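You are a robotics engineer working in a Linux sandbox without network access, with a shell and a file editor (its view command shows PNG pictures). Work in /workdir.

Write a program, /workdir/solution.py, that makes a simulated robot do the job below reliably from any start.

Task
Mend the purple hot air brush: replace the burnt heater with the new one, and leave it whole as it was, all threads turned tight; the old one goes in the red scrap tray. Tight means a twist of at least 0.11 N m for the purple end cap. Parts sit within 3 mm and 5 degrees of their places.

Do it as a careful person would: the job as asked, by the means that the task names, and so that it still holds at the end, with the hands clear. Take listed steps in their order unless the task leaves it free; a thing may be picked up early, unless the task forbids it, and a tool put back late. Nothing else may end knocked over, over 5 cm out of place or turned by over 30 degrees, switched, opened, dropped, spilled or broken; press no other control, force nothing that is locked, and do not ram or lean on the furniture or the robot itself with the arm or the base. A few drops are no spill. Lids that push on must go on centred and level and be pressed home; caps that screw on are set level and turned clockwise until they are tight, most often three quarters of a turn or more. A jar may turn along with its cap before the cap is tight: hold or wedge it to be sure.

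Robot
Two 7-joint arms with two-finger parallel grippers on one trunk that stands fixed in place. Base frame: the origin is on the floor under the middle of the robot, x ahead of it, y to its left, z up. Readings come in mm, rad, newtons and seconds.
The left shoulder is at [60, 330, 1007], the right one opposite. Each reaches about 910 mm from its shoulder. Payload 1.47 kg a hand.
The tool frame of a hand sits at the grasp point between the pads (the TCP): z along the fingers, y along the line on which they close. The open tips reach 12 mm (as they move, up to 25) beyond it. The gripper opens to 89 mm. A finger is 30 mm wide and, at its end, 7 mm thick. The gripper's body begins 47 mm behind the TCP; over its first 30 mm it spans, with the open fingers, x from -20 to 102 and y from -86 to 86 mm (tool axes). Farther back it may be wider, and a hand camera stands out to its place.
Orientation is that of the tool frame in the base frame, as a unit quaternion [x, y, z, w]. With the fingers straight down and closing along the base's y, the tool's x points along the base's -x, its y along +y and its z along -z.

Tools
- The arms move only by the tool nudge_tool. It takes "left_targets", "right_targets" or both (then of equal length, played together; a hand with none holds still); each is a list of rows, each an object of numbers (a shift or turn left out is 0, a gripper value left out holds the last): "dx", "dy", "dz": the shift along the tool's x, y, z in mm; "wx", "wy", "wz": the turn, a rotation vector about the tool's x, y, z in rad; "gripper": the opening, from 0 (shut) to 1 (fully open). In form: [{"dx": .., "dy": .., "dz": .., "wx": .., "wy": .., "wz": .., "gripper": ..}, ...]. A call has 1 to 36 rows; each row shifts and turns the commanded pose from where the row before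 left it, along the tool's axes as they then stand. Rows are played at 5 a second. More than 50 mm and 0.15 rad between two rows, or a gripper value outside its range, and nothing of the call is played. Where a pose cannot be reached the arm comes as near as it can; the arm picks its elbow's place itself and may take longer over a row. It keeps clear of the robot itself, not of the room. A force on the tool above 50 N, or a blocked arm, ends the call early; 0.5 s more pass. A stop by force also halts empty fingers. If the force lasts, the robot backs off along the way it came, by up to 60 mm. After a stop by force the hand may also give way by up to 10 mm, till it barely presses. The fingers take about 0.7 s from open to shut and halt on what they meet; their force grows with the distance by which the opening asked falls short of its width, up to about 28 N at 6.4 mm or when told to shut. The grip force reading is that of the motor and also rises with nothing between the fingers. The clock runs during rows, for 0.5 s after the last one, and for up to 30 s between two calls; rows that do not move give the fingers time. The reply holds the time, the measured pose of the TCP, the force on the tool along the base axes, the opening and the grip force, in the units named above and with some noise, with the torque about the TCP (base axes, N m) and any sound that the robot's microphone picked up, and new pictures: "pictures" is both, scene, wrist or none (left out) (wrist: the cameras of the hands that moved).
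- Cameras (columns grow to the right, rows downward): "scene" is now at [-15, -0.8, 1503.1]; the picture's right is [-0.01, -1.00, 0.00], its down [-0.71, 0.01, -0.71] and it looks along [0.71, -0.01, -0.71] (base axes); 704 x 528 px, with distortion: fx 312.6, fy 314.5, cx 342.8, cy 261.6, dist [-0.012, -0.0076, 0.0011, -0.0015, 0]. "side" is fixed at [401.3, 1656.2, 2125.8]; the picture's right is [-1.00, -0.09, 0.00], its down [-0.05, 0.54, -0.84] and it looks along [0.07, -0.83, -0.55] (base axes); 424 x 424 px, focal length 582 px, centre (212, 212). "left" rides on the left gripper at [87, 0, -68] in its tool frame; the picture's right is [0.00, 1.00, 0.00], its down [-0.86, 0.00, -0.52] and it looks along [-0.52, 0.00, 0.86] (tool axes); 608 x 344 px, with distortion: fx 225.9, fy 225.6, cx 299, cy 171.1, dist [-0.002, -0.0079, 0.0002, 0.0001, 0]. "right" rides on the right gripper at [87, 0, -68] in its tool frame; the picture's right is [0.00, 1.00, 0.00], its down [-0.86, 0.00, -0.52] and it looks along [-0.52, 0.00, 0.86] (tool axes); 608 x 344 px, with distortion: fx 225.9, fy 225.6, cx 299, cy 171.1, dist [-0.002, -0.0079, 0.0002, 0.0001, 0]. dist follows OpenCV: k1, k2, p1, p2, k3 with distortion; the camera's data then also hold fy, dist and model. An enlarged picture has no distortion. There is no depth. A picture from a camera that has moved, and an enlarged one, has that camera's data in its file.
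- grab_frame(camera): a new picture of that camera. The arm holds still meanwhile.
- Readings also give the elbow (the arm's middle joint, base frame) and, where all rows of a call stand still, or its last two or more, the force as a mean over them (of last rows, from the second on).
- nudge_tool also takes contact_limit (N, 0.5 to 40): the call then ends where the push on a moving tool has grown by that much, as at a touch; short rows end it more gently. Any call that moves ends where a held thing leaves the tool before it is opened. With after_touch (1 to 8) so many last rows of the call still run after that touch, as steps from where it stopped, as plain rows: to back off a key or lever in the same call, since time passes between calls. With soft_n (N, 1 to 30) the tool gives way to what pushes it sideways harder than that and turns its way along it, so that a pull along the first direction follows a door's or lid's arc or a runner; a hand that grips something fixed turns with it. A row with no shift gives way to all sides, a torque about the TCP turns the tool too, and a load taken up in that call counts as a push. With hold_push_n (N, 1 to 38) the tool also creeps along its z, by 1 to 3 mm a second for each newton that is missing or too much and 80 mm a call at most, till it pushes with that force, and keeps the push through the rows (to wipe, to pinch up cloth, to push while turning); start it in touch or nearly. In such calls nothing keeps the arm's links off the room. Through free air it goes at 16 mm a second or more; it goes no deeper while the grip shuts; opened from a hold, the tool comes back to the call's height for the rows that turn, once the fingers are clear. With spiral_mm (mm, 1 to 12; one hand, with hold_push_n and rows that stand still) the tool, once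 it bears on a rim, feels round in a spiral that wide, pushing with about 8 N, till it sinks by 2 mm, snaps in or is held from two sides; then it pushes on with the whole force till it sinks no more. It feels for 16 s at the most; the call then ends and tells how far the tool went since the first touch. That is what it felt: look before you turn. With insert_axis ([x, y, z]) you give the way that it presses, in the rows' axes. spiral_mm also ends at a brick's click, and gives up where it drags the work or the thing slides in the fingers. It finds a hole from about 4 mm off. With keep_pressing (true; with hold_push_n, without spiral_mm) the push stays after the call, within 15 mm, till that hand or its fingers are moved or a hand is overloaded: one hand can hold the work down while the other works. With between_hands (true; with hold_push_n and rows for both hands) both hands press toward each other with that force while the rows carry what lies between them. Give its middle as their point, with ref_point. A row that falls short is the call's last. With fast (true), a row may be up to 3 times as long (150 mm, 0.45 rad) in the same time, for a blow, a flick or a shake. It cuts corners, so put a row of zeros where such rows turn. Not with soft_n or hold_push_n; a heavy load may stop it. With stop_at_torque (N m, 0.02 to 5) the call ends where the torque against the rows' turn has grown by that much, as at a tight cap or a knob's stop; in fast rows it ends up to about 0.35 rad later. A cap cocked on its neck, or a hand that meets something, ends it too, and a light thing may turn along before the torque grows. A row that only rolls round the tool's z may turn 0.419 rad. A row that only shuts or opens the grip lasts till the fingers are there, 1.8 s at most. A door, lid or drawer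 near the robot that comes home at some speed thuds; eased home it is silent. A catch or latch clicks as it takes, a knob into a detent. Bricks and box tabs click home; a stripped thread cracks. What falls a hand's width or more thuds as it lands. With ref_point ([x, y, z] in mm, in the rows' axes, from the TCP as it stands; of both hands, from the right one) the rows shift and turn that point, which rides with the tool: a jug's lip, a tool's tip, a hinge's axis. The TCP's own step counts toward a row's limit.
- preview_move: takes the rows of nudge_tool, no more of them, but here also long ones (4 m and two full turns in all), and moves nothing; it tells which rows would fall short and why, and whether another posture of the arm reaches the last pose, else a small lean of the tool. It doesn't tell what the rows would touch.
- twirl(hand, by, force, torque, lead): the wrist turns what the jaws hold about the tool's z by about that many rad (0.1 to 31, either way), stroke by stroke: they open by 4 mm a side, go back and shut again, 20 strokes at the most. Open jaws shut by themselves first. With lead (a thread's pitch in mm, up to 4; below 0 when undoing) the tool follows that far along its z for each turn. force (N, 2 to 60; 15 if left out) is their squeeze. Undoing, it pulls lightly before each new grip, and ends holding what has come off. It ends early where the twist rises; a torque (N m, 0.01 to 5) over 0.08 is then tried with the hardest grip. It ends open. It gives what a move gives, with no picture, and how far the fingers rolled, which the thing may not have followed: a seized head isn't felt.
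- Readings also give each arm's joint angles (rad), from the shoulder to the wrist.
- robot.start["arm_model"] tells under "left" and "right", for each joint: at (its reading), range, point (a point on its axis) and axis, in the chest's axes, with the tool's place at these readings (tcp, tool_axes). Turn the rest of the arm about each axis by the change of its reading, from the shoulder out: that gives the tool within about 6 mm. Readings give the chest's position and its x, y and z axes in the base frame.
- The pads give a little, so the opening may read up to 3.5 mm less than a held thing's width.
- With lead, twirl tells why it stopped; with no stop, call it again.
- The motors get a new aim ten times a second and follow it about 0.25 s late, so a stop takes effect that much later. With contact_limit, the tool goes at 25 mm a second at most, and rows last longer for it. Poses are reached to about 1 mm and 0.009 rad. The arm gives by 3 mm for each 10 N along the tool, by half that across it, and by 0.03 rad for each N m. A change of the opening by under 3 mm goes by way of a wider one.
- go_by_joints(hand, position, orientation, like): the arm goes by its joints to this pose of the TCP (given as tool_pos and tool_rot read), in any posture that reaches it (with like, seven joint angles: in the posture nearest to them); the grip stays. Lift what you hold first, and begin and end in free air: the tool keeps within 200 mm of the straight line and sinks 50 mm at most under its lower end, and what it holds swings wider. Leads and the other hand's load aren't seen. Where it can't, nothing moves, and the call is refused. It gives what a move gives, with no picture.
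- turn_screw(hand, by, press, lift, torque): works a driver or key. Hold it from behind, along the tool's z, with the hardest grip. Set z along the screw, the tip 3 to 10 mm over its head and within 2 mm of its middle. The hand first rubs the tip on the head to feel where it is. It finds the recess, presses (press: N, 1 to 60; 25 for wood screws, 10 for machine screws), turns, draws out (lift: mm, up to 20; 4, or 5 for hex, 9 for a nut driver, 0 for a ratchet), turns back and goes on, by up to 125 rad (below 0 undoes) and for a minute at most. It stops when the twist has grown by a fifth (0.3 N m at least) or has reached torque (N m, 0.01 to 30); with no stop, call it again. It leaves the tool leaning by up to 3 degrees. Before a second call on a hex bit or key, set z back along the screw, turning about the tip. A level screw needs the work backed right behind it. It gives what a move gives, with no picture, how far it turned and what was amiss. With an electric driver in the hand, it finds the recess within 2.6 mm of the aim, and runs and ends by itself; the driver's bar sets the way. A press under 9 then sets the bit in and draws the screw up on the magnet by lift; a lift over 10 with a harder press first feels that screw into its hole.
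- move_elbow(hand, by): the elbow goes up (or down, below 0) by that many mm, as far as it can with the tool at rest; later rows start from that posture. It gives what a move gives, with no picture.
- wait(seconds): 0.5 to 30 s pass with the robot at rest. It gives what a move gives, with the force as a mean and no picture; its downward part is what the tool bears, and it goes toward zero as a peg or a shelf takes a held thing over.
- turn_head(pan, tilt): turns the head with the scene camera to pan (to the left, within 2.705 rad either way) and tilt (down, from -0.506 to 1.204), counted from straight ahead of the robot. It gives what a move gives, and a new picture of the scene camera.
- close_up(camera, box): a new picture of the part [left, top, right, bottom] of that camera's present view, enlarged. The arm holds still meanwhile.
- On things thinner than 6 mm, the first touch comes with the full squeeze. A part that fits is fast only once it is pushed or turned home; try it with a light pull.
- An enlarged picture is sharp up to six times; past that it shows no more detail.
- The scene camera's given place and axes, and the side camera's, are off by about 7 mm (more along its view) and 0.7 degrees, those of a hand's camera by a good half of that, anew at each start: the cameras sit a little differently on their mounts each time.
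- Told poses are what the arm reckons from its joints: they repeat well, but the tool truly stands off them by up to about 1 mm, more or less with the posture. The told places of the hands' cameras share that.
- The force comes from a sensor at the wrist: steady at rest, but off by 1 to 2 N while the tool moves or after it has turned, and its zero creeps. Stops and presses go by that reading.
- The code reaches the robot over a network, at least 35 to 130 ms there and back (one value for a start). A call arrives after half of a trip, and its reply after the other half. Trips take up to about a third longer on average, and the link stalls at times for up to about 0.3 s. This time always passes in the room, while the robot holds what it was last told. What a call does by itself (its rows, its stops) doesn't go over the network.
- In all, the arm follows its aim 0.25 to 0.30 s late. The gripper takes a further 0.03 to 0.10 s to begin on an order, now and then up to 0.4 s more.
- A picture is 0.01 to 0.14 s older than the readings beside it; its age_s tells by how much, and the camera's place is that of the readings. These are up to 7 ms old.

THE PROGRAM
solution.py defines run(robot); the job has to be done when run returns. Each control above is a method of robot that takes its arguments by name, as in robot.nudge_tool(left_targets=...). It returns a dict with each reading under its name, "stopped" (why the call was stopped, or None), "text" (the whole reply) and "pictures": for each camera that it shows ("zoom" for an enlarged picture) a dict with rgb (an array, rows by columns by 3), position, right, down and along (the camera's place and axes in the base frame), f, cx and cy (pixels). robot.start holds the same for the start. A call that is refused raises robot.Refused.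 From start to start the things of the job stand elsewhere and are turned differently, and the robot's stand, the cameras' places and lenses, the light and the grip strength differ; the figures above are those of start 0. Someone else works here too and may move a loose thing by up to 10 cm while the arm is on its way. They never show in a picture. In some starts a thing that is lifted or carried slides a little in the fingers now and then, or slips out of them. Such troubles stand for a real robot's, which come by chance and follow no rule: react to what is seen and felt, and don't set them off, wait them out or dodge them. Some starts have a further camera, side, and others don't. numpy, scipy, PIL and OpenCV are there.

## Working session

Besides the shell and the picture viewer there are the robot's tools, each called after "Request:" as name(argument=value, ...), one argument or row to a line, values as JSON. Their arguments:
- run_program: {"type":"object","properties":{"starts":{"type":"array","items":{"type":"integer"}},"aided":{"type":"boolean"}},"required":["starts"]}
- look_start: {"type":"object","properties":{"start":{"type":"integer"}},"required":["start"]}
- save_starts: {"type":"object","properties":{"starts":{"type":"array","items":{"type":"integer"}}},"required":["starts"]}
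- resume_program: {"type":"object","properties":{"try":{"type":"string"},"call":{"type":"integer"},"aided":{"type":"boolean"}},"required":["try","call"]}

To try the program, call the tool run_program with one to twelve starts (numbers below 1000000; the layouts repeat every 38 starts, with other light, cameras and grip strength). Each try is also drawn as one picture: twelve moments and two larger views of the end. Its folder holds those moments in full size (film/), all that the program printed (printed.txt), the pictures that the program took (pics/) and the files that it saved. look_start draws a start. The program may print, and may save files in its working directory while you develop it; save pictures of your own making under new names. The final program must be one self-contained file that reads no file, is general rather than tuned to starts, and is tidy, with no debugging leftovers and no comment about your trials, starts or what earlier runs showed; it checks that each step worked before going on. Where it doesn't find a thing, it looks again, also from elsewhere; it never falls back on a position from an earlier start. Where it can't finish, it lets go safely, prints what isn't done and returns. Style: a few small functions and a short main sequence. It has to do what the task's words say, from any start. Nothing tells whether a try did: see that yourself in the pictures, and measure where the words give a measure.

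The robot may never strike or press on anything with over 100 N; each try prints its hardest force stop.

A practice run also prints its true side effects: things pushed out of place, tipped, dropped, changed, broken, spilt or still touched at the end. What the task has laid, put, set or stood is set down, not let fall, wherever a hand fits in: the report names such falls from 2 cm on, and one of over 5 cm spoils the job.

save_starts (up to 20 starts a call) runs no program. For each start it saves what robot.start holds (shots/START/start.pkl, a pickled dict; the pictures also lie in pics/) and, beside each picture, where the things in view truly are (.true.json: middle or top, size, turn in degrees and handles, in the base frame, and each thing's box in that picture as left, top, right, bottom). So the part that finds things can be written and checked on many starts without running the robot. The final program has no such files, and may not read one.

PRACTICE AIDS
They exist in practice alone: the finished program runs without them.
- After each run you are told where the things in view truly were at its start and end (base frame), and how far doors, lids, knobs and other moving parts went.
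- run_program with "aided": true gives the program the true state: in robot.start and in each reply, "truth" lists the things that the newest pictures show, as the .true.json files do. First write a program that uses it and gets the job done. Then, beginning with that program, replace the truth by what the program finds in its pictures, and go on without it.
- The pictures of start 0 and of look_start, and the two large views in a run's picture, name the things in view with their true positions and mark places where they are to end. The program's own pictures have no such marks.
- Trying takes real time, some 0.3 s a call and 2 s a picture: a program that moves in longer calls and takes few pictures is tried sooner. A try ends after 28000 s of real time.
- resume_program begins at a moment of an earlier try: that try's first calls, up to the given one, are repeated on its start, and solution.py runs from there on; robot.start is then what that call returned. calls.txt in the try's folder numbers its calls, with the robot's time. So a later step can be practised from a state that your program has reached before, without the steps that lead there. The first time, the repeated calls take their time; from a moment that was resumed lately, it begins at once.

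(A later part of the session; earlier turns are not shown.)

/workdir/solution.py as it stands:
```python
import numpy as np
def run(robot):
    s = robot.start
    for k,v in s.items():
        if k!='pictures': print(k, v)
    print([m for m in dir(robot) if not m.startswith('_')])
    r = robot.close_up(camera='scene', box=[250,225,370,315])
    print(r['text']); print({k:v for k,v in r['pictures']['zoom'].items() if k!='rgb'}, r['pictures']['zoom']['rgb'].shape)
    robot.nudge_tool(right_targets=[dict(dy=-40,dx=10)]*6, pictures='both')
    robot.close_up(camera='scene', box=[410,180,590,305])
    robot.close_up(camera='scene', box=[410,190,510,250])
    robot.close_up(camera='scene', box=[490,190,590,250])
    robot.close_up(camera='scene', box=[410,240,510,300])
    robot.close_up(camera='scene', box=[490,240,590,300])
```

View /workdir/runs/002_start0/pics/001_zoom.png

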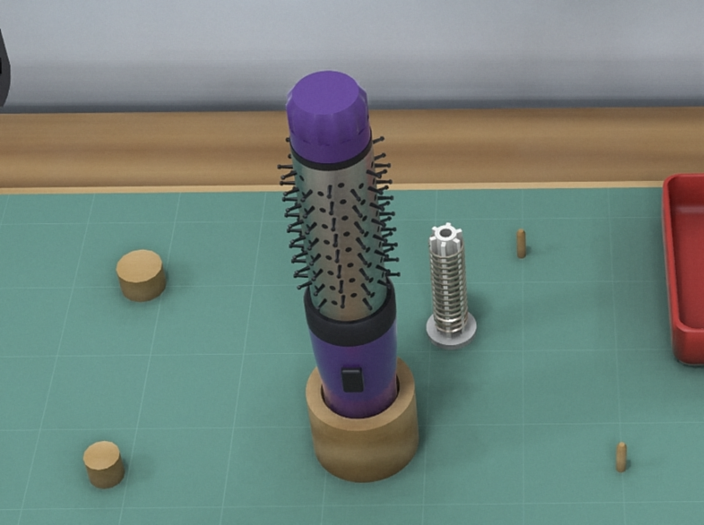

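View /workdir/runs/002_start0/pics/003_zoom.png

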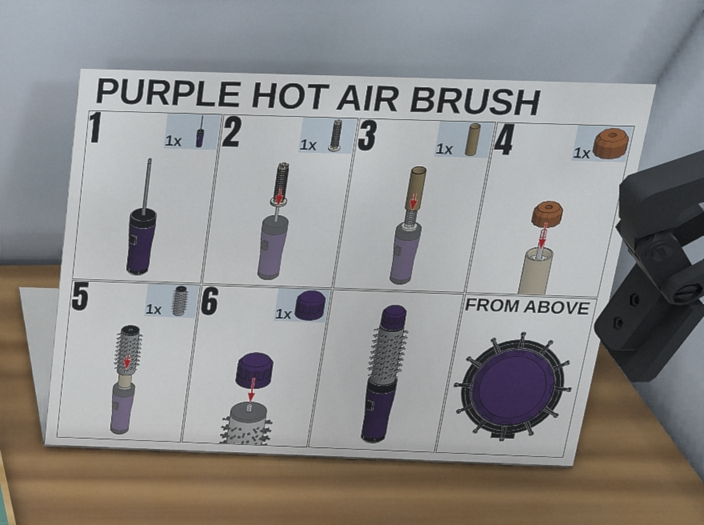

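View /workdir/runs/002_start0/pics/004_zoom.png

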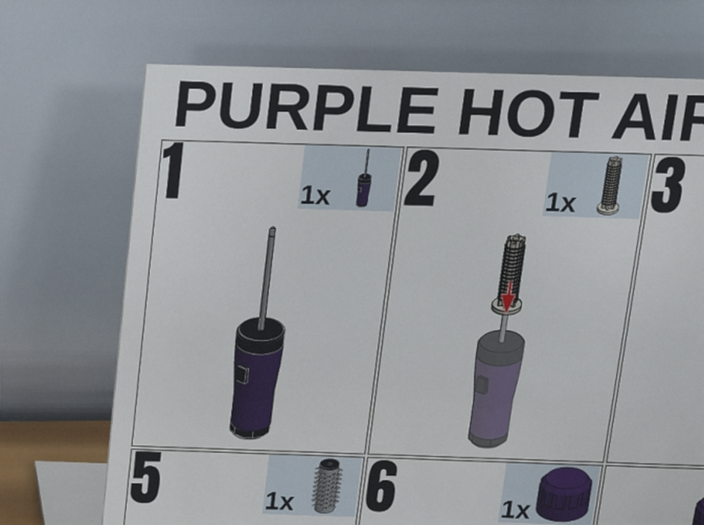

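View /workdir/runs/002_start0/pics/005_zoom.png

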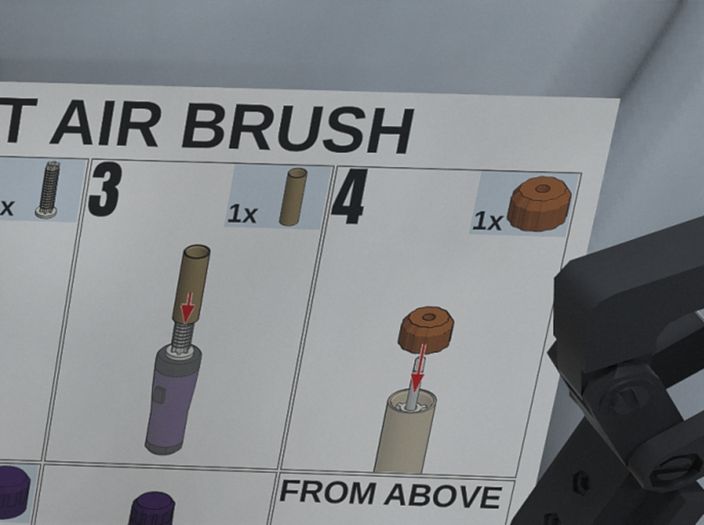

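View /workdir/runs/002_start0/pics/006_zoom.png

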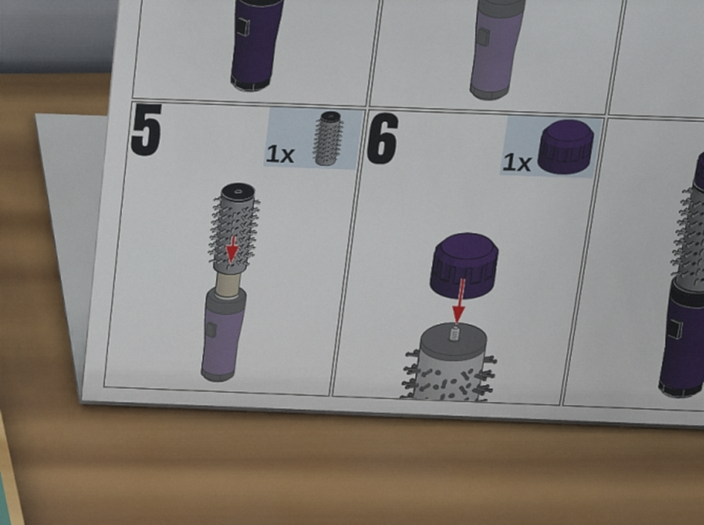

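```bash
cd /workdir; mkdir -p dev; cat > dev/mont.py <<'EOF'
import sys, cv2, numpy as np
def mont(ims, cols, out, labels=None):
    h=max(i.shape[0] for i in ims); w=max(i.shape[1] for i in ims)
    rows=(len(ims)+cols-1)//cols
    M=np.zeros((rows*h,cols*w,3),np.uint8)
    for k,i in enumerate(ims):
        if i.ndim==2: i=cv2.cvtColor(i,cv2.COLOR_GRAY2BGR)
        i=i.copy()
        if labels: cv2.putText(i,str(labels[k]),(3,14),cv2.FONT_HERSHEY_SIMPLEX,0.5,(0,255,255),1)
        M[k//cols*h:k//cols*h+i.shape[0],k%cols*w:k%cols*w+i.shape[1]]=i
    cv2.imwrite(out,M)
if __name__=='__main__':
    cols=int(sys.argv[1]); sc=float(sys.argv[2])
    fs=sys.argv[3:]
    mont([cv2.resize(cv2.imread(f),None,fx=sc,fy=sc,interpolation=cv2.INTER_AREA if sc<1 else cv2.INTER_CUBIC) for f in fs],cols,'/workdir/dev/m.png',[f.split('/')[-1][:-4] for f in fs])
EOF
python3 - <<'EOF'
import sys; sys.path.insert(0,'dev')
from mont import *
import pickle
ims=[]
for i in range(20):
    s=pickle.load(open(f'shots/{i}/start.pkl','rb'))
    p=s['pictures']
    print(i, {k:(v['rgb'].shape[:2],v['f'],v.get('model'),v.get('dist')) for k,v in p.items() if k in('scene','left')}, 'side' in p, s['left_tool_pos'], s['right_tool_pos'], s['chest position'], p['scene']['position'],s['head pan, tilt'])
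    ims.append(p['scene']['rgb'][170:370,140:540,::-1])
mont(ims,4,'dev/m.png',list(range(20)))
EOF
```

```text
0 {'scene': ((528, 704), 312.6, 'radial', array([-0.012 , -0.0076,  0.0011, -0.0015,  0.    ])), 'left': ((344, 608), 225.9, 'radial', array([-0.002 , -0.0079,  0.0002,  0.0001,  0.    ]))} True [339.5, 195.4, 1205.3] [362.4, -148.1, 1188.2] [0.0, 0.2, 1007.1] [-1.5000e+01 -8.0000e-01  1.5031e+03] [-0.01, 0.787]
1 {'scene': ((528, 704), 336.3, 'radial', array([-0.012 , -0.0076,  0.0011, -0.0015,  0.    ])), 'left': ((344, 608), 225.9, 'radial', array([-0.002 , -0.0079,  0.0002,  0.0001,  0.    ]))} True [319.2, 226.7, 1238.2] [380.4, -91.8, 1190.1] [-0.2, -0.1, 1006.9] [ -16.4   11.5 1502. ] [0.134, 0.799]
2 {'scene': ((528, 704), 373.5, 'radial', array([-0.012 , -0.0076,  0.0011, -0.0015,  0.    ])), 'left': ((344, 608), 225.9, 'radial', array([-0.002 , -0.0079,  0.0002,  0.0001,  0.    ]))} True [351.2, 173.6, 1253.0] [307.5, -89.7, 1254.3] [0.0, -0.1, 1006.9] [ -17.5   -7.5 1499.6] [-0.087, 0.827]
3 {'scene': ((528, 704), 307.7, 'radial', array([-0.012 , -0.0076,  0.0011, -0.0015,  0.    ])), 'left': ((344, 608), 225.9, 'radial', array([-0.002 , -0.0079,  0.0002,  0.0001,  0.    ]))} True [360.9, 152.0, 1207.0] [361.7, -149.9, 1168.0] [-0.0, 0.3, 1007.1] [ -18.2  -15.6 1500.2] [-0.185, 0.82]
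4 {'scene': ((528, 704), 388.6, 'radial', array([-0.012 , -0.0076,  0.0011, -0.0015,  0.    ])), 'left': ((344, 608), 225.9, 'radial', array([-0.002 , -0.0079,  0.0002,  0.0001,  0.    ]))} True [332.0, 207.2, 1245.0] [316.1, -53.3, 1251.4] [0.1, 0.0, 1007.0] [ -16.3   13.4 1502.6] [0.154, 0.792]
5 {'scene': ((528, 704), 370.0, 'radial', array([-0.012 , -0.0076,  0.0011, -0.0015,  0.    ])), 'left': ((344, 608), 225.9, 'radial', array([-0.002 , -0.0079,  0.0002,  0.0001,  0.    ]))} True [323.4, 220.4, 1244.5] [380.4, -91.9, 1228.2] [-0.0, -0.1, 1007.1] [ -17.8   -2.5 1498.8] [-0.03, 0.838]
6 {'scene': ((528, 704), 341.1, 'radial', array([-0.012 , -0.0076,  0.0011, -0.0015,  0.    ])), 'left': ((344, 608), 225.9, 'radial', array([-0.002 , -0.0079,  0.0002,  0.0001,  0.    ]))} True [371.3, 124.6, 1229.9] [349.1, -176.6, 1219.8] [-0.1, -0.0, 1007.1] [ -19.5  -17.4 1498.8] [-0.208, 0.836]
7 {'scene': ((528, 704), 318.1, 'radial', array([-0.012 , -0.0076,  0.0011, -0.0015,  0.    ])), 'left': ((344, 608), 225.9, 'radial', array([-0.002 , -0.0079,  0.0002,  0.0001,  0.    ]))} True [340.8, 192.8, 1152.9] [381.0, -91.4, 1208.5] [-0.1, -0.1, 1007.1] [ -17.7   -1.7 1498.9] [-0.021, 0.836]
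8 {'scene': ((528, 704), 338.3, 'radial', array([-0.012 , -0.0076,  0.0011, -0.0015,  0.    ])), 'left': ((344, 608), 225.9, 'radial', array([-0.002 , -0.0079,  0.0002,  0.0001,  0.    ]))} True [345.5, 184.2, 1214.0] [365.1, -142.3, 1188.4] [-0.1, 0.0, 1007.0] [ -16.4  -12.2 1502.1] [-0.141, 0.798]
9 {'scene': ((528, 704), 356.9, 'radial', array([-0.012 , -0.0076,  0.0011, -0.0015,  0.    ])), 'left': ((344, 608), 225.9, 'radial', array([-0.002 , -0.0079,  0.0002,  0.0001,  0.    ]))} True [323.7, 220.4, 1241.6] [374.3, -114.3, 1159.0] [0.0, -0.0, 1006.9] [ -13.1   -5.2 1506.7] [-0.059, 0.745]
10 {'scene': ((528, 704), 326.2, 'radial', array([-0.012 , -0.0076,  0.0011, -0.0015,  0.    ])), 'left': ((344, 608), 225.9, 'radial', array([-0.002 , -0.0079,  0.0002,  0.0001,  0.    ]))} True [351.6, 172.8, 1195.5] [374.4, -114.9, 1202.3] [-0.1, -0.1, 1007.1] [ -23.5    2.6 1491.1] [0.033, 0.932]
11 {'scene': ((528, 704), 341.5, 'radial', array([-0.012 , -0.0076,  0.0011, -0.0015,  0.    ])), 'left': ((344, 608), 225.9, 'radial', array([-0.002 , -0.0079,  0.0002,  0.0001,  0.    ]))} True [309.0, 240.5, 1209.2] [457.8, -67.5, 1160.3] [-0.2, -0.0, 1007.1] [ -13.     8.1 1507.3] [0.091, 0.74]
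12 {'scene': ((528, 704), 377.5, 'radial', array([-0.012 , -0.0076,  0.0011, -0.0015,  0.    ])), 'left': ((344, 608), 225.9, 'radial', array([-0.002 , -0.0079,  0.0002,  0.0001,  0.    ]))} True [327.7, 214.0, 1237.2] [389.0, -46.4, 1202.4] [-0.0, -0.1, 1007.1] [ -16.3    3.8 1501.1] [0.044, 0.812]
13 {'scene': ((528, 704), 356.7, 'radial', array([-0.012 , -0.0076,  0.0011, -0.0015,  0.    ])), 'left': ((344, 608), 225.9, 'radial', array([-0.002 , -0.0079,  0.0002,  0.0001,  0.    ]))} True [335.8, 200.4, 1187.2] [379.8, -95.0, 1228.1] [-0.1, -0.3, 1006.8] [ -15.4  -11.3 1503.6] [-0.129, 0.782]
14 {'scene': ((528, 704), 369.1, 'radial', array([-0.012 , -0.0076,  0.0011, -0.0015,  0.    ])), 'left': ((344, 608), 225.9, 'radial', array([-0.002 , -0.0079,  0.0002,  0.0001,  0.    ]))} True [353.2, 168.0, 1210.5] [365.7, -140.5, 1246.3] [0.1, 0.0, 1006.9] [ -19.8  -12.2 1497. ] [-0.147, 0.859]
15 {'scene': ((528, 704), 370.6, 'radial', array([-0.012 , -0.0076,  0.0011, -0.0015,  0.    ])), 'left': ((344, 608), 225.9, 'radial', array([-0.002 , -0.0079,  0.0002,  0.0001,  0.    ]))} True [347.9, 180.6, 1163.1] [384.7, -72.4, 1194.0] [0.1, -0.0, 1006.9] [-1.4600e+01 -1.0000e+00  1.5038e+03] [-0.012, 0.778]
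16 {'scene': ((528, 704), 332.8, 'radial', array([-0.012 , -0.0076,  0.0011, -0.0015,  0.    ])), 'left': ((344, 608), 225.9, 'radial', array([-0.002 , -0.0079,  0.0002,  0.0001,  0.    ]))} True [327.8, 212.8, 1246.1] [372.4, -121.4, 1192.7] [-0.1, 0.1, 1006.9] [ -19.     9.  1497.5] [0.108, 0.852]
17 {'scene': ((528, 704), 383.0, 'radial', array([-0.012 , -0.0076,  0.0011, -0.0015,  0.    ])), 'left': ((344, 608), 225.9, 'radial', array([-0.002 , -0.0079,  0.0002,  0.0001,  0.    ]))} True [312.5, 235.6, 1197.0] [317.5, -43.4, 1179.2] [0.0, -0.1, 1007.3] [-1.4600e+01  1.3000e+00  1.5037e+03] [0.016, 0.78]
18 {'scene': ((528, 704), 316.0, 'radial', array([-0.012 , -0.0076,  0.0011, -0.0015,  0.    ])), 'left': ((344, 608), 225.9, 'radial', array([-0.002 , -0.0079,  0.0002,  0.0001,  0.    ]))} True [338.0, 197.3, 1151.5] [364.5, -141.6, 1238.1] [-0.0, -0.0, 1006.9] [ -15.9   -4.5 1502. ] [-0.052, 0.801]
19 {'scene': ((528, 704), 339.1, 'radial', array([-0.012 , -0.0076,  0.0011, -0.0015,  0.    ])), 'left': ((344, 608), 225.9, 'radial', array([-0.002 , -0.0079,  0.0002,  0.0001,  0.    ]))} True [392.2, 245.0, 1230.1] [380.3, -92.2, 1208.2] [-0.0, 0.1, 1007.2] [ -14.9   10.1 1504.2] [0.115, 0.775]
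```

View /workdir/dev/m.png

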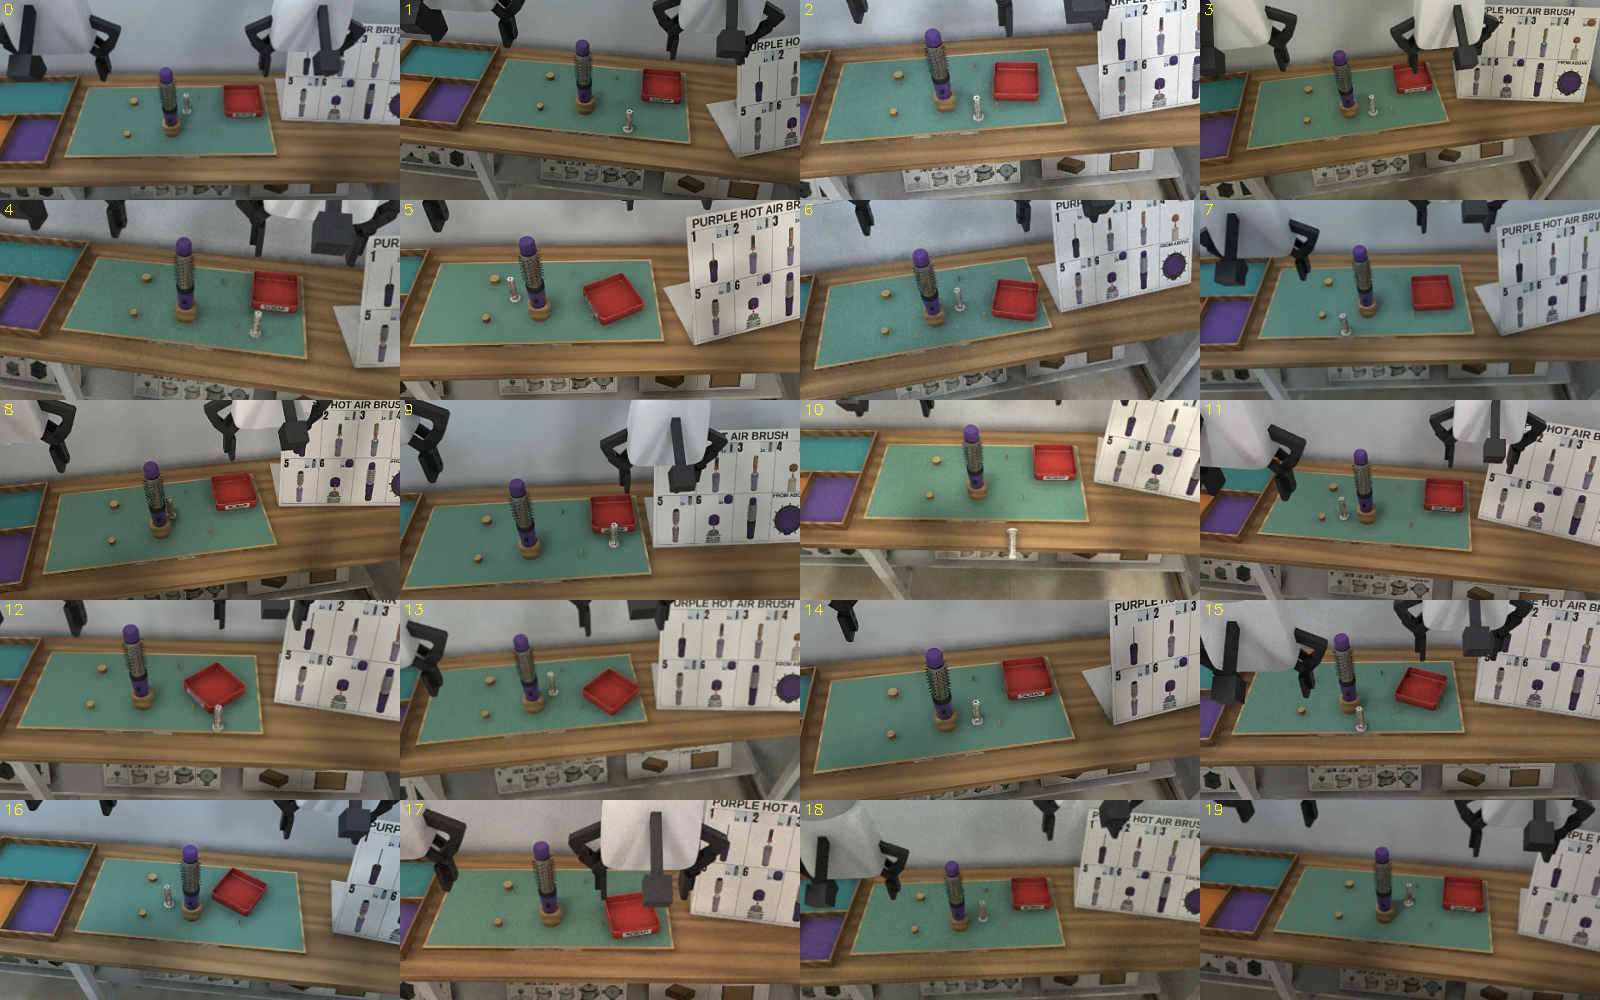

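```bash
cd /workdir; cat > dev/lib0.py <<'EOF'
import numpy as np, cv2, pickle
from scipy.spatial.transform import Rotation as Rot
np.set_printoptions(precision=2, suppress=True, linewidth=160)
UP = np.array([0., 0., 1.])
def V(*a): return np.array(a, float)
def attitude(heading, tilt=0.0):
    """camera toward heading (deg) when vertical; tilt>0: fingers lean toward heading, camera on top"""
    R0 = np.array([[1., 0, 0], [0, -1, 0], [0, 0, -1]])
    return Rot.from_euler('z', heading, degrees=True).as_matrix() @ Rot.from_euler('y', -tilt, degrees=True).as_matrix() @ R0
class Arm:
    def __init__(s, robot, side):
        s.robot, s.side = robot, side
        s.read(robot.start); s.cp, s.cR = s.p, s.R
    def read(s, r):
        s.r = r; k = s.side
        s.p = np.array(r[k+'_tool_pos']); s.R = Rot.from_quat(r[k+'_tool_rot']).as_matrix()
        s.f = np.array(r[k+'_contact_force']); s.t = np.array(r[k+'_torque']); s.w = r[k+'_gripper_width']; s.q = np.array(r[k+'_joint angles']); s.g=r[k+'_grasp_force']
        return r
    def show(s, tag=''):
        print(f"[{s.r['time_s']}] {s.side} {tag}: p", s.p, 'err', s.p-s.cp, 'aerr', np.degrees(Rot.from_matrix(s.R@s.cR.T).as_rotvec()), 'F', s.f, 'T', np.round(s.t,3).tolist(), 'w', s.w, s.g, 'q', s.q, s.r['stopped'], s.extra())
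    def extra(s):
        return [l for l in s.r['text'].split('\n') if not l.startswith(('left_','right_','chest','head','time_s','truth'))]
    def rows(s, p, R, step=40, turn=0.14):
        rv = Rot.from_matrix(s.cR.T @ R).as_rotvec()
        n = int(max(1, np.ceil(np.linalg.norm(p-s.cp)/step), np.ceil(np.linalg.norm(rv)/turn)))
        out = []; Rk = s.cR
        for i in range(n):
            d = Rk.T @ (p-s.cp)/n
            out.append(dict(zip(('dx','dy','dz','wx','wy','wz'), map(float, [*d, *(rv/n)]))))
            Rk = Rk @ Rot.from_rotvec(rv/n).as_matrix()
        return out
    def nudge(s, rows, **kw):
        return s.read(s.robot.nudge_tool(**{s.side+'_targets': rows}, **kw))
    def move(s, p, R=None, step=40, grip=None, tag='move', **kw):
        p = np.array(p, float); R = s.cR if R is None else R
        rows = s.rows(p, R, step)
        if grip is not None: rows[0]['gripper'] = grip/89
        for i in range(0, len(rows), 36):
            r = s.nudge(rows[i:i+36], **kw)
            if r['stopped']: break
        s.cp, s.cR = p, R
        s.show(tag)
        if r['stopped']: s.sync()
        return r
    def sync(s): s.cp, s.cR = s.p, s.R
    def grip(s, w, **kw):
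        r = s.nudge([dict(gripper=w/89)], **kw); s.show('grip'); return r
    def joints(s, p, R, like=None):
        kw = {} if like is None else dict(like=list(map(float,like)))
        s.read(s.robot.go_by_joints(hand=s.side, position=list(map(float,p)), orientation=Rot.from_matrix(R).as_quat().tolist(), **kw))
        s.cp, s.cR = np.array(p,float), R; s.show('joints')
def project(pic, P):
    d = np.asarray(P) - pic['position']
    z = d @ pic['along']
    return np.stack([pic['cx']+pic['f']*(d@pic['right'])/z, pic['cy']+pic.get('fy',pic['f'])*(d@pic['down'])/z], -1)
def cam_now(robot, arm):
    p0 = robot.start['pictures'][arm.side]
    return dict(position=arm.p+arm.R@V(86.5,0,-67.5), right=arm.R@V(0,1,0), down=arm.R@V(-.856,0,-.517), along=arm.R@V(-.517,0,.856), f=p0['f'], cx=p0['cx'], cy=p0['cy'], rgb=p0['rgb'])
def zoom(robot, name, pic, P, k):
    H, W = pic['rgb'].shape[:2]
    u, v = project(pic, P); w, h = W/k, H/k
    l = np.clip(u-w/2, 0, W-w); t = np.clip(v-h/2, 0, H-h)
    r = robot.close_up(camera=name, box=[int(l), int(t), int(l+w), int(t+h)])
    return r
def truth(r): return {t['name']: t for t in r.get('truth', [])}
def ptruth(r):
    for t in r.get('truth', []): print('    ', t)
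EOF
cat > dev/e1.py <<'EOF'
def run(robot):
    T = truth(robot.start)
    L, Rr = Arm(robot,'left'), Arm(robot,'right')
    b = np.array(T['purple end cap']['centre']); h = np.array(T['new heater']['centre'])
    print(robot.preview_move(right_targets=Rr.rows(V(520,-100,1050), attitude(45,45), 4000, 7))['text'])
    Rr.joints(V(500,-130,1020), attitude(45,45))
    Rr.move(Rr.cp)
    Rr.move(Rr.cp)
    Rr.move(Rr.cp+V(0.5,0,0)); Rr.move(Rr.cp+V(0.5,0,0)); Rr.move(Rr.cp+V(0,0.5,0));Rr.move(Rr.cp+V(0,0,0.5)); Rr.move(Rr.cp+V(-1,-0.5,-0.5))
    Rr.move(h+V(-10,-50,70), attitude(80,20), pictures='both')
    r = zoom(robot,'right',cam_now(robot,Rr),h,3); ptruth(r)
    r = zoom(robot,'right',cam_now(robot,Rr),h-V(0,0,38),6); ptruth(r)
    Rr.move(h+V(0,0,70), attitude(90,50), grip=40)
    r = zoom(robot,'right',cam_now(robot,Rr),h,6); ptruth(r)
    Rr.move(h+V(0,-100,200), attitude(90,0), grip=89)
    Rr.move(h+V(0,-100,200), attitude(0,0))
    Rr.move(h+V(0,-100,200), attitude(-90,0))
    Rr.move(h+V(0,-30,60), attitude(-90,-25),pictures='both')
    r = zoom(robot,'right',cam_now(robot,Rr),h,2.5); ptruth(r)
    r = zoom(robot,'right',cam_now(robot,Rr),h-V(0,0,38),6); ptruth(r)
    r = zoom(robot,'right',cam_now(robot,Rr),h+V(0,0,33),6); ptruth(r)
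EOF
cat dev/lib0.py dev/e1.py > solution.py
```

```text
(no output)
```

Request:
run_program(
  starts=[0],
  aided=true,
)

```text
start 0: the program ran to its end; ended at 23 s after 21 calls; force stops 0; side effects: none; picture: runs/003_start0/film.png
truly, at the start (base frame, mm): bristle barrel middle [570.0, 90.0, 924.0], turned -90.0 degrees; new heater middle [644.0, 48.0, 800.0], turned 112.0 degrees; purple end cap middle [570.0, 90.0, 987.0], turned -90.0 degrees; scrap top [675.0, -130.0, 766.0], turned -90.0 degrees
truly, at the end (base frame, mm): bristle barrel middle [570.0, 90.0, 924.0], turned -90.0 degrees; new heater middle [644.0, 48.0, 800.0], turned 112.0 degrees; purple end cap middle [570.0, 90.0, 987.0], turned -90.0 degrees; scrap top [675.0, -130.0, 766.0], turned -90.0 degrees; purple brush handle middle [569.0, 90.0, 872.0], turned -90.0 degrees; brush repair board middle [620.0, 90.0, 777.0], turned -90.0 degrees; red scrap tray middle [675.0, -130.0, 777.0], turned -90.0 degrees
'top': [675.0, -130.0, 766.0], 'size': [114.0, 114.0], 'yaw': -90.0}
     {'name': 'purple brush handle', 'centre': [569.0, 90.0, 872.0], 'size': [43.0, 45.0, 220.0], 'yaw': -90.0, 'tilt': 0, 'foot_top_z': [762.0, 982.0]}
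     {'name': 'brush repair board', 'centre': [620.0, 90.0, 777.0], 'size': [600.0, 280.0, 54.0], 'yaw': -90.0, 'tilt': 0, 'foot_top_z': [750.0, 804.0]}
     {'name': 'red scrap tray', 'centre': [675.0, -130.0, 777.0], 'size': [120.0, 120.0, 30.0], 'yaw': -90.0, 'tilt': 0, 'foot_top_z': [762.0, 792.0]}
     {'name': 'bristle barrel', 'centre': [570.0, 90.0, 924.0], 'size': [47.0, 47.0, 100.0], 'yaw': -90.0, 'tilt': 0, 'foot_top_z': [874.0, 974.0]}
     {'name': 'new heater', 'centre': [644.0, 48.0, 800.0], 'size': [27.0, 26.0, 76.0], 'yaw': 112.0, 'tilt': 0, 'foot_top_z': [762.0, 838.0]}
     {'name': 'purple end cap', 'centre': [570.0, 90.0, 987.0], 'size': [34.0, 34.0, 25.0], 'yaw': -90.0, 'tilt': 0, 'foot_top_z': [974.0, 999.0]}
     {'name': 'scrap', 'top': [675.0, -130.0, 766.0], 'size': [114.0, 114.0], 'yaw': -90.0}
     {'name': 'purple brush handle', 'centre': [569.0, 90.0, 872.0], 'size': [43.0, 45.0, 220.0], 'yaw': -90.0, 'tilt': 0, 'foot_top_z': [762.0, 982.0]}
     {'name': 'brush repair board', 'centre': [620.0, 90.0, 777.0], 'size': [600.0, 280.0, 54.0], 'yaw': -90.0, 'tilt': 0, 'foot_top_z': [750.0, 804.0]}
     {'name': 'red scrap tray', 'centre': [675.0, -130.0, 777.0], 'size': [120.0, 120.0, 30.0], 'yaw': -90.0, 'tilt': 0, 'foot_top_z': [762.0, 792.0]}
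     {'name': 'bristle barrel', 'centre': [570.0, 90.0, 924.0], 'size': [47.0, 47.0, 100.0], 'yaw': -90.0, 'tilt': 0, 'foot_top_z': [874.0, 974.0]}
     {'name': 'new heater', 'centre': [644.0, 48.0, 800.0], 'size': [27.0, 26.0, 76.0], 'yaw': 112.0, 'tilt': 0, 'foot_top_z': [762.0, 838.0]}
     {'name': 'purple end cap', 'centre': [570.0, 90.0, 987.0], 'size': [34.0, 34.0, 25.0], 'yaw': -90.0, 'tilt': 0, 'foot_top_z': [974.0, 999.0]}
     {'name': 'scrap', 'top': [675.0, -130.0, 766.0], 'size': [114.0, 114.0], 'yaw': -90.0}
     {'name': 'purple brush handle', 'centre': [569.0, 90.0, 872.0], 'size': [43.0, 45.0, 220.0], 'yaw': -90.0, 'tilt': 0, 'foot_top_z': [762.0, 982.0]}
     {'name': 'brush repair board', 'centre': [620.0, 90.0, 777.0], 'size': [600.0, 280.0, 54.0], 'yaw': -90.0, 'tilt': 0, 'foot_top_z': [750.0, 804.0]}
     {'name': 'red scrap tray', 'centre': [675.0, -130.0, 777.0], 'size': [120.0, 120.0, 30.0], 'yaw': -90.0, 'tilt': 0, 'foot_top_z': [762.0, 792.0]}
```

```bash
cd /workdir; grep -v "^     {" runs/003_start0/printed.txt | cut -c1-260; ls runs/003_start0/pics/*.png; python3 dev/mont.py 2 1 runs/003_start0/pics/*zoom.png
```

```text
every row is in reach
[2.3] right joints: p [ 499.8 -130.6 1020.1] err [-0.2 -0.6  0.1] aerr [0.04 0.17 0.25] F [ 0.  -0.3 -0.1] T [0.03, 0.0, 0.02] w 88.8 0.0 q [-0.05 -0.38  0.41  2.49  1.1   0.48 -1.28] None []
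[3.1] right move: p [ 499.9 -130.3 1020.1] err [-0.1 -0.3  0.1] aerr [-0.13  0.08 -0.26] F [ 0.3 -0.2 -0.1] T [0.02, 0.02, 0.05] w 88.8 0.0 q [-0.05 -0.38  0.42  2.49  1.1   0.47 -1.26] None ["right joints allow a turn about the tool's z of: [4.363, -3.491]"]
[4.0] right move: p [ 499.9 -130.2 1020.1] err [-0.1 -0.2  0.1] aerr [-0.11  0.04 -0.22] F [ 0.2 -0.1  0. ] T [0.01, 0.0, 0.05] w 88.8 0.0 q [-0.05 -0.38  0.42  2.49  1.1   0.47 -1.26] None ["right joints allow a turn about the tool's z of: [4.363, -3.491]"]
[4.8] right move: p [ 499.9 -130.2 1020.1] err [-0.6 -0.2  0.1] aerr [-0.11  0.04 -0.22] F [ 0.1 -0.2  0.1] T [0.01, 0.0, 0.04] w 88.8 0.0 q [-0.05 -0.38  0.42  2.49  1.1   0.47 -1.26] None ["right joints allow a turn about the tool's z of: [4.363, -3.491]"]
[5.6] right move: p [ 500.9 -130.  1019.9] err [-0.1  0.  -0.1] aerr [-0.11  0.04 -0.22] F [ 0.2 -0.1  0. ] T [0.01, 0.01, 0.04] w 88.8 0.0 q [-0.05 -0.38  0.42  2.49  1.1   0.47 -1.27] None ["right joints allow a turn about the tool's z of: [4.363, -3.491]"]
[6.4] right move: p [ 500.8 -130.  1019.9] err [-0.2 -0.5 -0.1] aerr [-0.11  0.04 -0.22] F [ 0.3 -0.2  0. ] T [0.01, 0.03, 0.05] w 88.8 0.1 q [-0.05 -0.38  0.42  2.49  1.1   0.47 -1.27] None ["right joints allow a turn about the tool's z of: [4.363, -3.491]"]
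[7.2] right move: p [ 500.8 -130.  1019.9] err [-0.2 -0.5 -0.6] aerr [-0.11  0.04 -0.22] F [ 0.4 -0.1  0. ] T [0.01, 0.03, 0.05] w 88.8 0.1 q [-0.05 -0.38  0.42  2.49  1.1   0.47 -1.27] None ["right joints allow a turn about the tool's z of: [4.363, -3.491]"]
[8.1] right move: p [ 499.9 -130.2 1020.1] err [-0.1 -0.2  0.1] aerr [-0.11  0.04 -0.22] F [ 0.2 -0.2  0.3] T [0.0, 0.03, 0.04] w 88.8 0.0 q [-0.05 -0.38  0.42  2.49  1.1   0.47 -1.26] None ["right joints allow a turn about the tool's z of: [4.363, -3.491]"]
[10.7] right move: p [633.4  -2.4 870.8] err [-0.6 -0.4  0.8] aerr [ 0.04  0.2  -0.01] F [ 0.2 -0.1 -0.2] T [0.03, 0.01, 0.03] w 88.8 0.1 q [ 0.15  0.63  0.37  1.57  0.1   0.78 -1.02] None ["right joints allow a turn about the tool's z of: [4.538, -2.618]"]
[13.1] right move: p [643.6  48.4 870.1] err [-0.4  0.4  0.1] aerr [-0.27  0.14 -0.11] F [ 0.4 -0.3 -0.1] T [0.03, 0.03, 0.05] w 39.7 0.0 q [-0.17  0.87  0.78  1.56  0.45  0.62 -1.6 ] None ["right joints allow a turn about the tool's z of: [4.887, -2.269]"]
[15.2] right move: p [644.  -51.4 999.6] err [ 0.   0.6 -0.4] aerr [ 0.16 -0.32 -0.08] F [ 0.2  0.3 -0.5] T [-0.03, 0.04, 0.01] w 88.8 0.1 q [ 0.26  0.68  0.33  1.02 -0.21  1.47 -1.03] None ["right joints allow a turn about the tool's z of: [4.363, -2.094]"]
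[18.2] right move: p [643.3 -52.4 998.9] err [-0.7 -0.4 -1.1] aerr [ 0.11  0.   -0.34] F [ 0.   0.1 -0.1] T [0.01, 0.0, 0.03] w 88.8 0.1 q [ 0.4   0.66  0.08  1.02 -0.04  1.46  0.47] None ["right joints allow a turn about the tool's z of: [2.793, -3.665]"]
[21.2] right move: p [ 643.6  -51.9 1000. ] err [-0.4  0.1  0. ] aerr [ 0.08 -0.24 -0.  ] F [-0.1  0.   0.2] T [0.0, -0.02, 0.0] w 88.8 0.1 q [ 0.54  0.66 -0.17  1.02  0.11  1.46  1.97] None ["right joints allow a turn about the tool's z of: [1.222, -5.236]"]
[22.7] right move: p [643.   18.4 859.3] err [-1.   0.4 -0.7] aerr [-0.19  0.04 -0.16] F [-0.4  0.3 -0.4] T [0.0, -0.03, 0.01] w 88.8 0.1 q [0.42 0.7  0.02 1.44 0.5  0.88 1.71] None ["right joints allow a turn about the tool's z of: [1.396, -5.411]"]
runs/003_start0/pics/000_left.png
runs/003_start0/pics/000_right.png
runs/003_start0/pics/000_scene.png
runs/003_start0/pics/000_side.png
runs/003_start0/pics/011_right.png
runs/003_start0/pics/011_scene.png
runs/003_start0/pics/012_zoom.png
runs/003_start0/pics/013_zoom.png
runs/003_start0/pics/015_zoom.png
runs/003_start0/pics/020_right.png
runs/003_start0/pics/020_scene.png
runs/003_start0/pics/021_zoom.png
runs/003_start0/pics/022_zoom.png
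runs/003_start0/pics/023_zoom.png
```

View /workdir/dev/m.png

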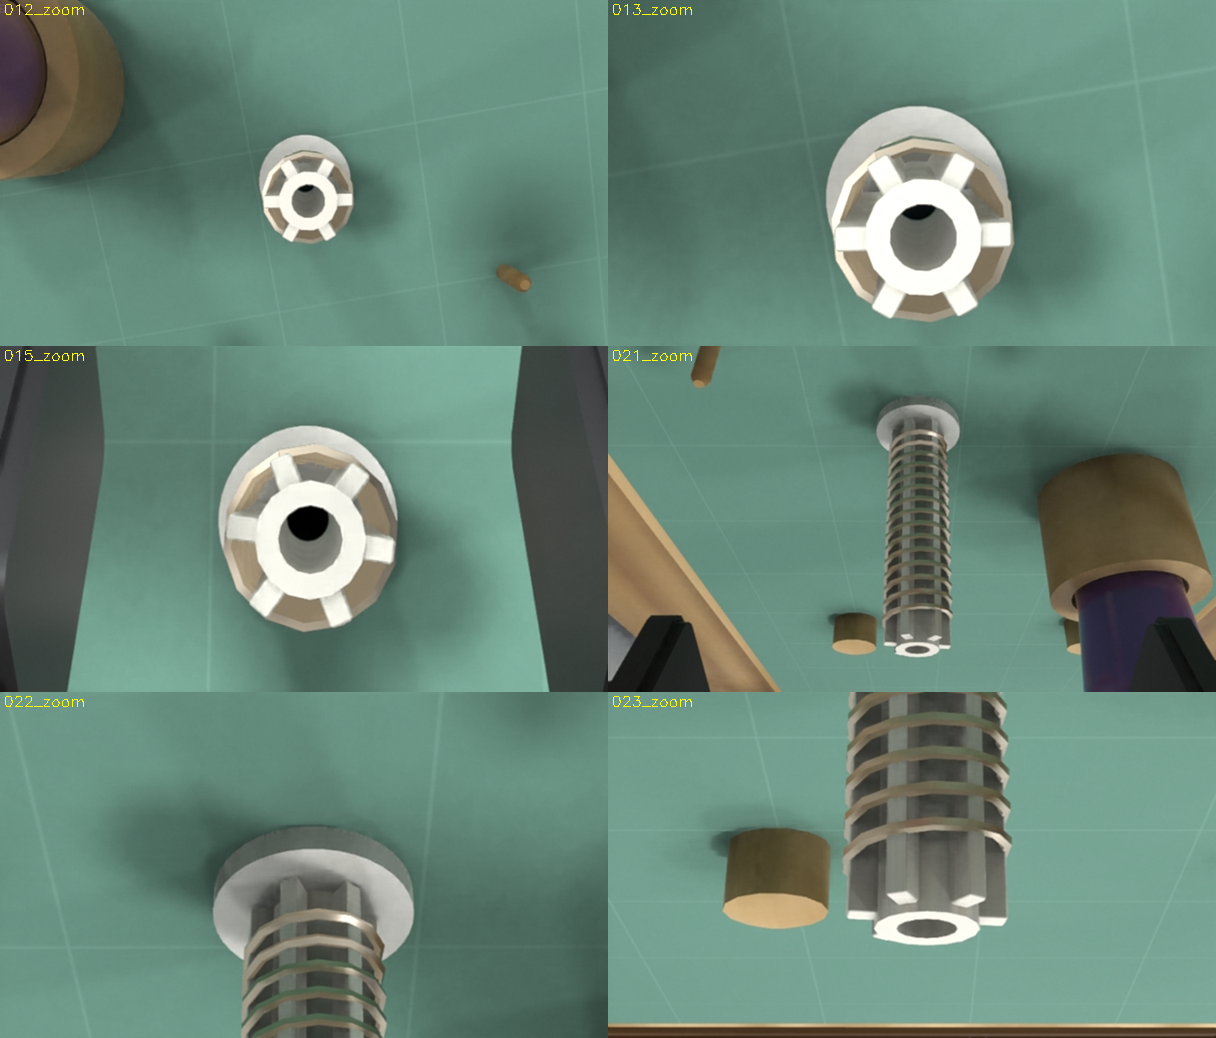

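```bash
cd /workdir; python3 - <<'EOF'
s=open('dev/lib0.py').read()
s=s.replace("'time_s','truth'))","'time_s','truth','left joints','right joints'))")
s=s.replace("""    for t in r.get('truth', []): print('    ', t)""","""    for t in r.get('truth', []):
        if 'centre' in t and SEEN.get(t['name'])!=t: print('    ', t['name'], t['centre'], t['size'], t['yaw'], t['tilt'], t['foot_top_z']); SEEN[t['name']]=t
SEEN={}""")
open('dev/lib0.py','w').write(s)
EOF
cat > dev/e2.py <<'EOF'
def run(robot):
    T = truth(robot.start)
    L, Rr = Arm(robot,'left'), Arm(robot,'right')
    sc = robot.start['pictures']['scene']
    b = np.array(T['purple end cap']['centre']); b[2]=0
    Rr.joints(b+V(0,-110,900), attitude(90,115))
    def look(z,k=2):
        r = zoom(robot,'right',cam_now(robot,Rr),b+V(0,0,z),k); ptruth(r)
    A = attitude(-90,0)
    L.move(b+V(0,0,1050), A, grip=60)
    look(950,1.5)
    L.move(b+V(0,0,1000)); L.move(b+V(0,0,996))
    L.grip(0)
    look(980,3)
    L.read(robot.twirl(hand='left', by=-6.0, force=20, lead=-1.0)); L.show('twirl'); L.sync()
    look(980,3)
    look(850,1.5)
EOF
cat dev/lib0.py dev/e2.py > solution.py
```

```text
(no output)
```

Request:
run_program(
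  starts=[0],
  aided=true,
)

```text
start 0: the program crashed; ended at 0 s after 1 calls; force stops 0; side effects: none; picture: runs/004_start0/film.png
truly, at the start (base frame, mm): bristle barrel middle [570.0, 90.0, 924.0], turned -90.0 degrees; new heater middle [644.0, 48.0, 800.0], turned 112.0 degrees; purple end cap middle [570.0, 90.0, 987.0], turned -90.0 degrees; scrap top [675.0, -130.0, 766.0], turned -90.0 degrees
truly, at the end (base frame, mm): bristle barrel middle [570.0, 90.0, 924.0], turned -90.0 degrees; new heater middle [644.0, 48.0, 800.0], turned 112.0 degrees; purple end cap middle [570.0, 90.0, 987.0], turned -90.0 degrees; scrap top [675.0, -130.0, 766.0], turned -90.0 degrees
Traceback (most recent call last):
  File "solution.py", line 75, in run
    Rr.joints(b+V(0,-110,900), attitude(90,115))
    ~~~~~~~~~^^^^^^^^^^^^^^^^^^^^^^^^^^^^^^^^^^^
  File "solution.py", line 50, in joints
    s.read(s.robot.go_by_joints(hand=s.side, position=list(map(float,p)), orientation=Rot.from_matrix(R).as_quat().tolist(), **kw))
           ~~~~~~~~~~~~~~~~~~~~^^^^^^^^^^^^^^^^^^^^^^^^^^^^^^^^^^^^^^^^^^^^^^^^^^^^^^^^^^^^^^^^^^^^^^^^^^^^^^^^^^^^^^^^^^^^^^^^^^^
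Refused: it found no way there; nothing moved
```

```bash
cd /workdir; sed -i 's/    Rr.joints(b+V(0,-110,900), attitude(90,115))/    Rr.move(b+V(-110,-130,1050), attitude(-120,-45)); Rr.move(b+V(-40,-70,975))/' dev/e2.py; sed -i 's/A = attitude(-90,0)/A = attitude(90,0)/' dev/e2.py
cat dev/lib0.py dev/e2.py > solution.py
```

```text
(no output)
```

Request:
run_program(
  starts=[0],
  aided=true,
)

```text
start 0: the program ran to its end; ended at 14 s after 11 calls; force stops 0; side effects: none; picture: runs/005_start0/film.png
truly, at the start (base frame, mm): bristle barrel middle [570.0, 90.0, 924.0], turned -90.0 degrees; new heater middle [644.0, 48.0, 800.0], turned 112.0 degrees; purple end cap middle [570.0, 90.0, 987.0], turned -90.0 degrees; scrap top [675.0, -130.0, 766.0], turned -90.0 degrees
truly, at the end (base frame, mm): bristle barrel middle [570.0, 90.0, 924.0], turned -90.0 degrees; new heater middle [644.0, 48.0, 800.0], turned 112.0 degrees; purple end cap middle [570.0, 90.0, 987.0], turned -90.0 degrees; scrap top [675.0, -130.0, 766.0], turned -90.0 degrees; purple brush handle middle [569.0, 90.0, 872.0], turned -90.0 degrees; brush repair board middle [620.0, 90.0, 777.0], turned -90.0 degrees; red scrap tray middle [675.0, -130.0, 777.0], turned -90.0 degrees
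[2.6] right move: p [ 459.9  -39.9 1050.3] err [-0.1  0.1  0.3] aerr [-0.36  0.25  0.07] F [0.1 0.1 0. ] T [-0.01, 0.02, 0.0] w 88.8 0.0 q [ 1.76 -0.83 -1.12  2.42 -0.83  0.49 -3.06] None []
[3.9] right move: p [530.4  20.6 974.9] err [ 0.4  0.6 -0.1] aerr [-0.22  0.21  0.09] F [-0.1  0.3  0.2] T [-0.03, -0.01, -0.04] w 88.8 0.0 q [ 2.29 -0.82 -1.64  2.17 -1.13  0.36 -2.89] None []
[7.4] left move: p [ 511.9  118.4 1087.1] err [-58.1  28.4  37.1] aerr [ 0.08  0.24 22.84] F [ 0.2 -0.4 -0.2] T [0.09, 0.03, -0.01] w 60.1 0.0 q [ 2.85 -1.47 -0.73  1.48 -1.52  2.42 -3.06] None ['left hand out of reach, approached as far as the arm can: row 10 (row 10: joint 7 at its end (1 is at the shoulder); short by 24.0 mm and 0.14 rad)']
     bristle barrel [570.0, 90.0, 924.0] [47.0, 47.0, 100.0] -90.0 0 [874.0, 974.0]
     new heater [644.0, 48.0, 800.0] [27.0, 26.0, 76.0] 112.0 0 [762.0, 838.0]
     purple end cap [570.0, 90.0, 987.0] [34.0, 34.0, 25.0] -90.0 0 [974.0, 999.0]
     purple brush handle [569.0, 90.0, 872.0] [43.0, 45.0, 220.0] -90.0 0 [762.0, 982.0]
     brush repair board [620.0, 90.0, 777.0] [600.0, 280.0, 54.0] -90.0 0 [750.0, 804.0]
     red scrap tray [675.0, -130.0, 777.0] [120.0, 120.0, 30.0] -90.0 0 [762.0, 792.0]
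[9.3] left move: p [ 512.   117.1 1037.2] err [-58.   27.1  37.2] aerr [ 0.08  0.24 22.84] F [ 0.4 -0.5 -0.3] T [0.09, 0.06, -0.02] w 60.1 0.1 q [ 2.8  -1.6  -0.76  1.63 -1.55  2.38 -3.03] None []
[10.1] left move: p [ 513.   117.5 1032.8] err [-57.   27.5  36.8] aerr [ 0.    0.33 22.84] F [ 0.5 -0.4 -0.3] T [0.08, 0.07, -0.01] w 60.1 0.0 q [ 2.8  -1.61 -0.77  1.63 -1.55  2.37 -3.03] None []
[11.3] left grip: p [ 512.1  117.6 1033.2] err [-57.9  27.6  37.2] aerr [ 0.08  0.24 22.84] F [ 0.4 -0.5 -0.3] T [0.1, 0.06, -0.01] w 0.0 22.8 q [ 2.79 -1.61 -0.77  1.64 -1.55  2.37 -3.03] None []
[13.5] left twirl: p [ 512.1  117.5 1033.2] err [-57.9  27.5  37.2] aerr [ 0.08  0.24 22.84] F [ 0.4 -0.5 -0.3] T [0.1, 0.05, -0.01] w 0.0 22.7 q [ 2.79 -1.61 -0.77  1.64 -1.55  2.37 -3.03] the jaws are shut, and hold nothing ['fingers rolled: 0.0', 'strokes: 0', 'stopped: the jaws are shut, and hold nothing']
```

```bash
cd /workdir; sed -i 's/A = attitude(90,0)/A = attitude(-90,0)/; s/    L.move(b+V(0,0,1050), A, grip=60)/    L.move(b+V(-60,60,1100), A, grip=60); A=attitude(-20,0); L.move(b+V(0,0,1050), A)/; s/b+V(-40,-70,975)/b+V(-50,-90,975)/' dev/e2.py
cat dev/lib0.py dev/e2.py > solution.py
```

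```text
(no output)
```

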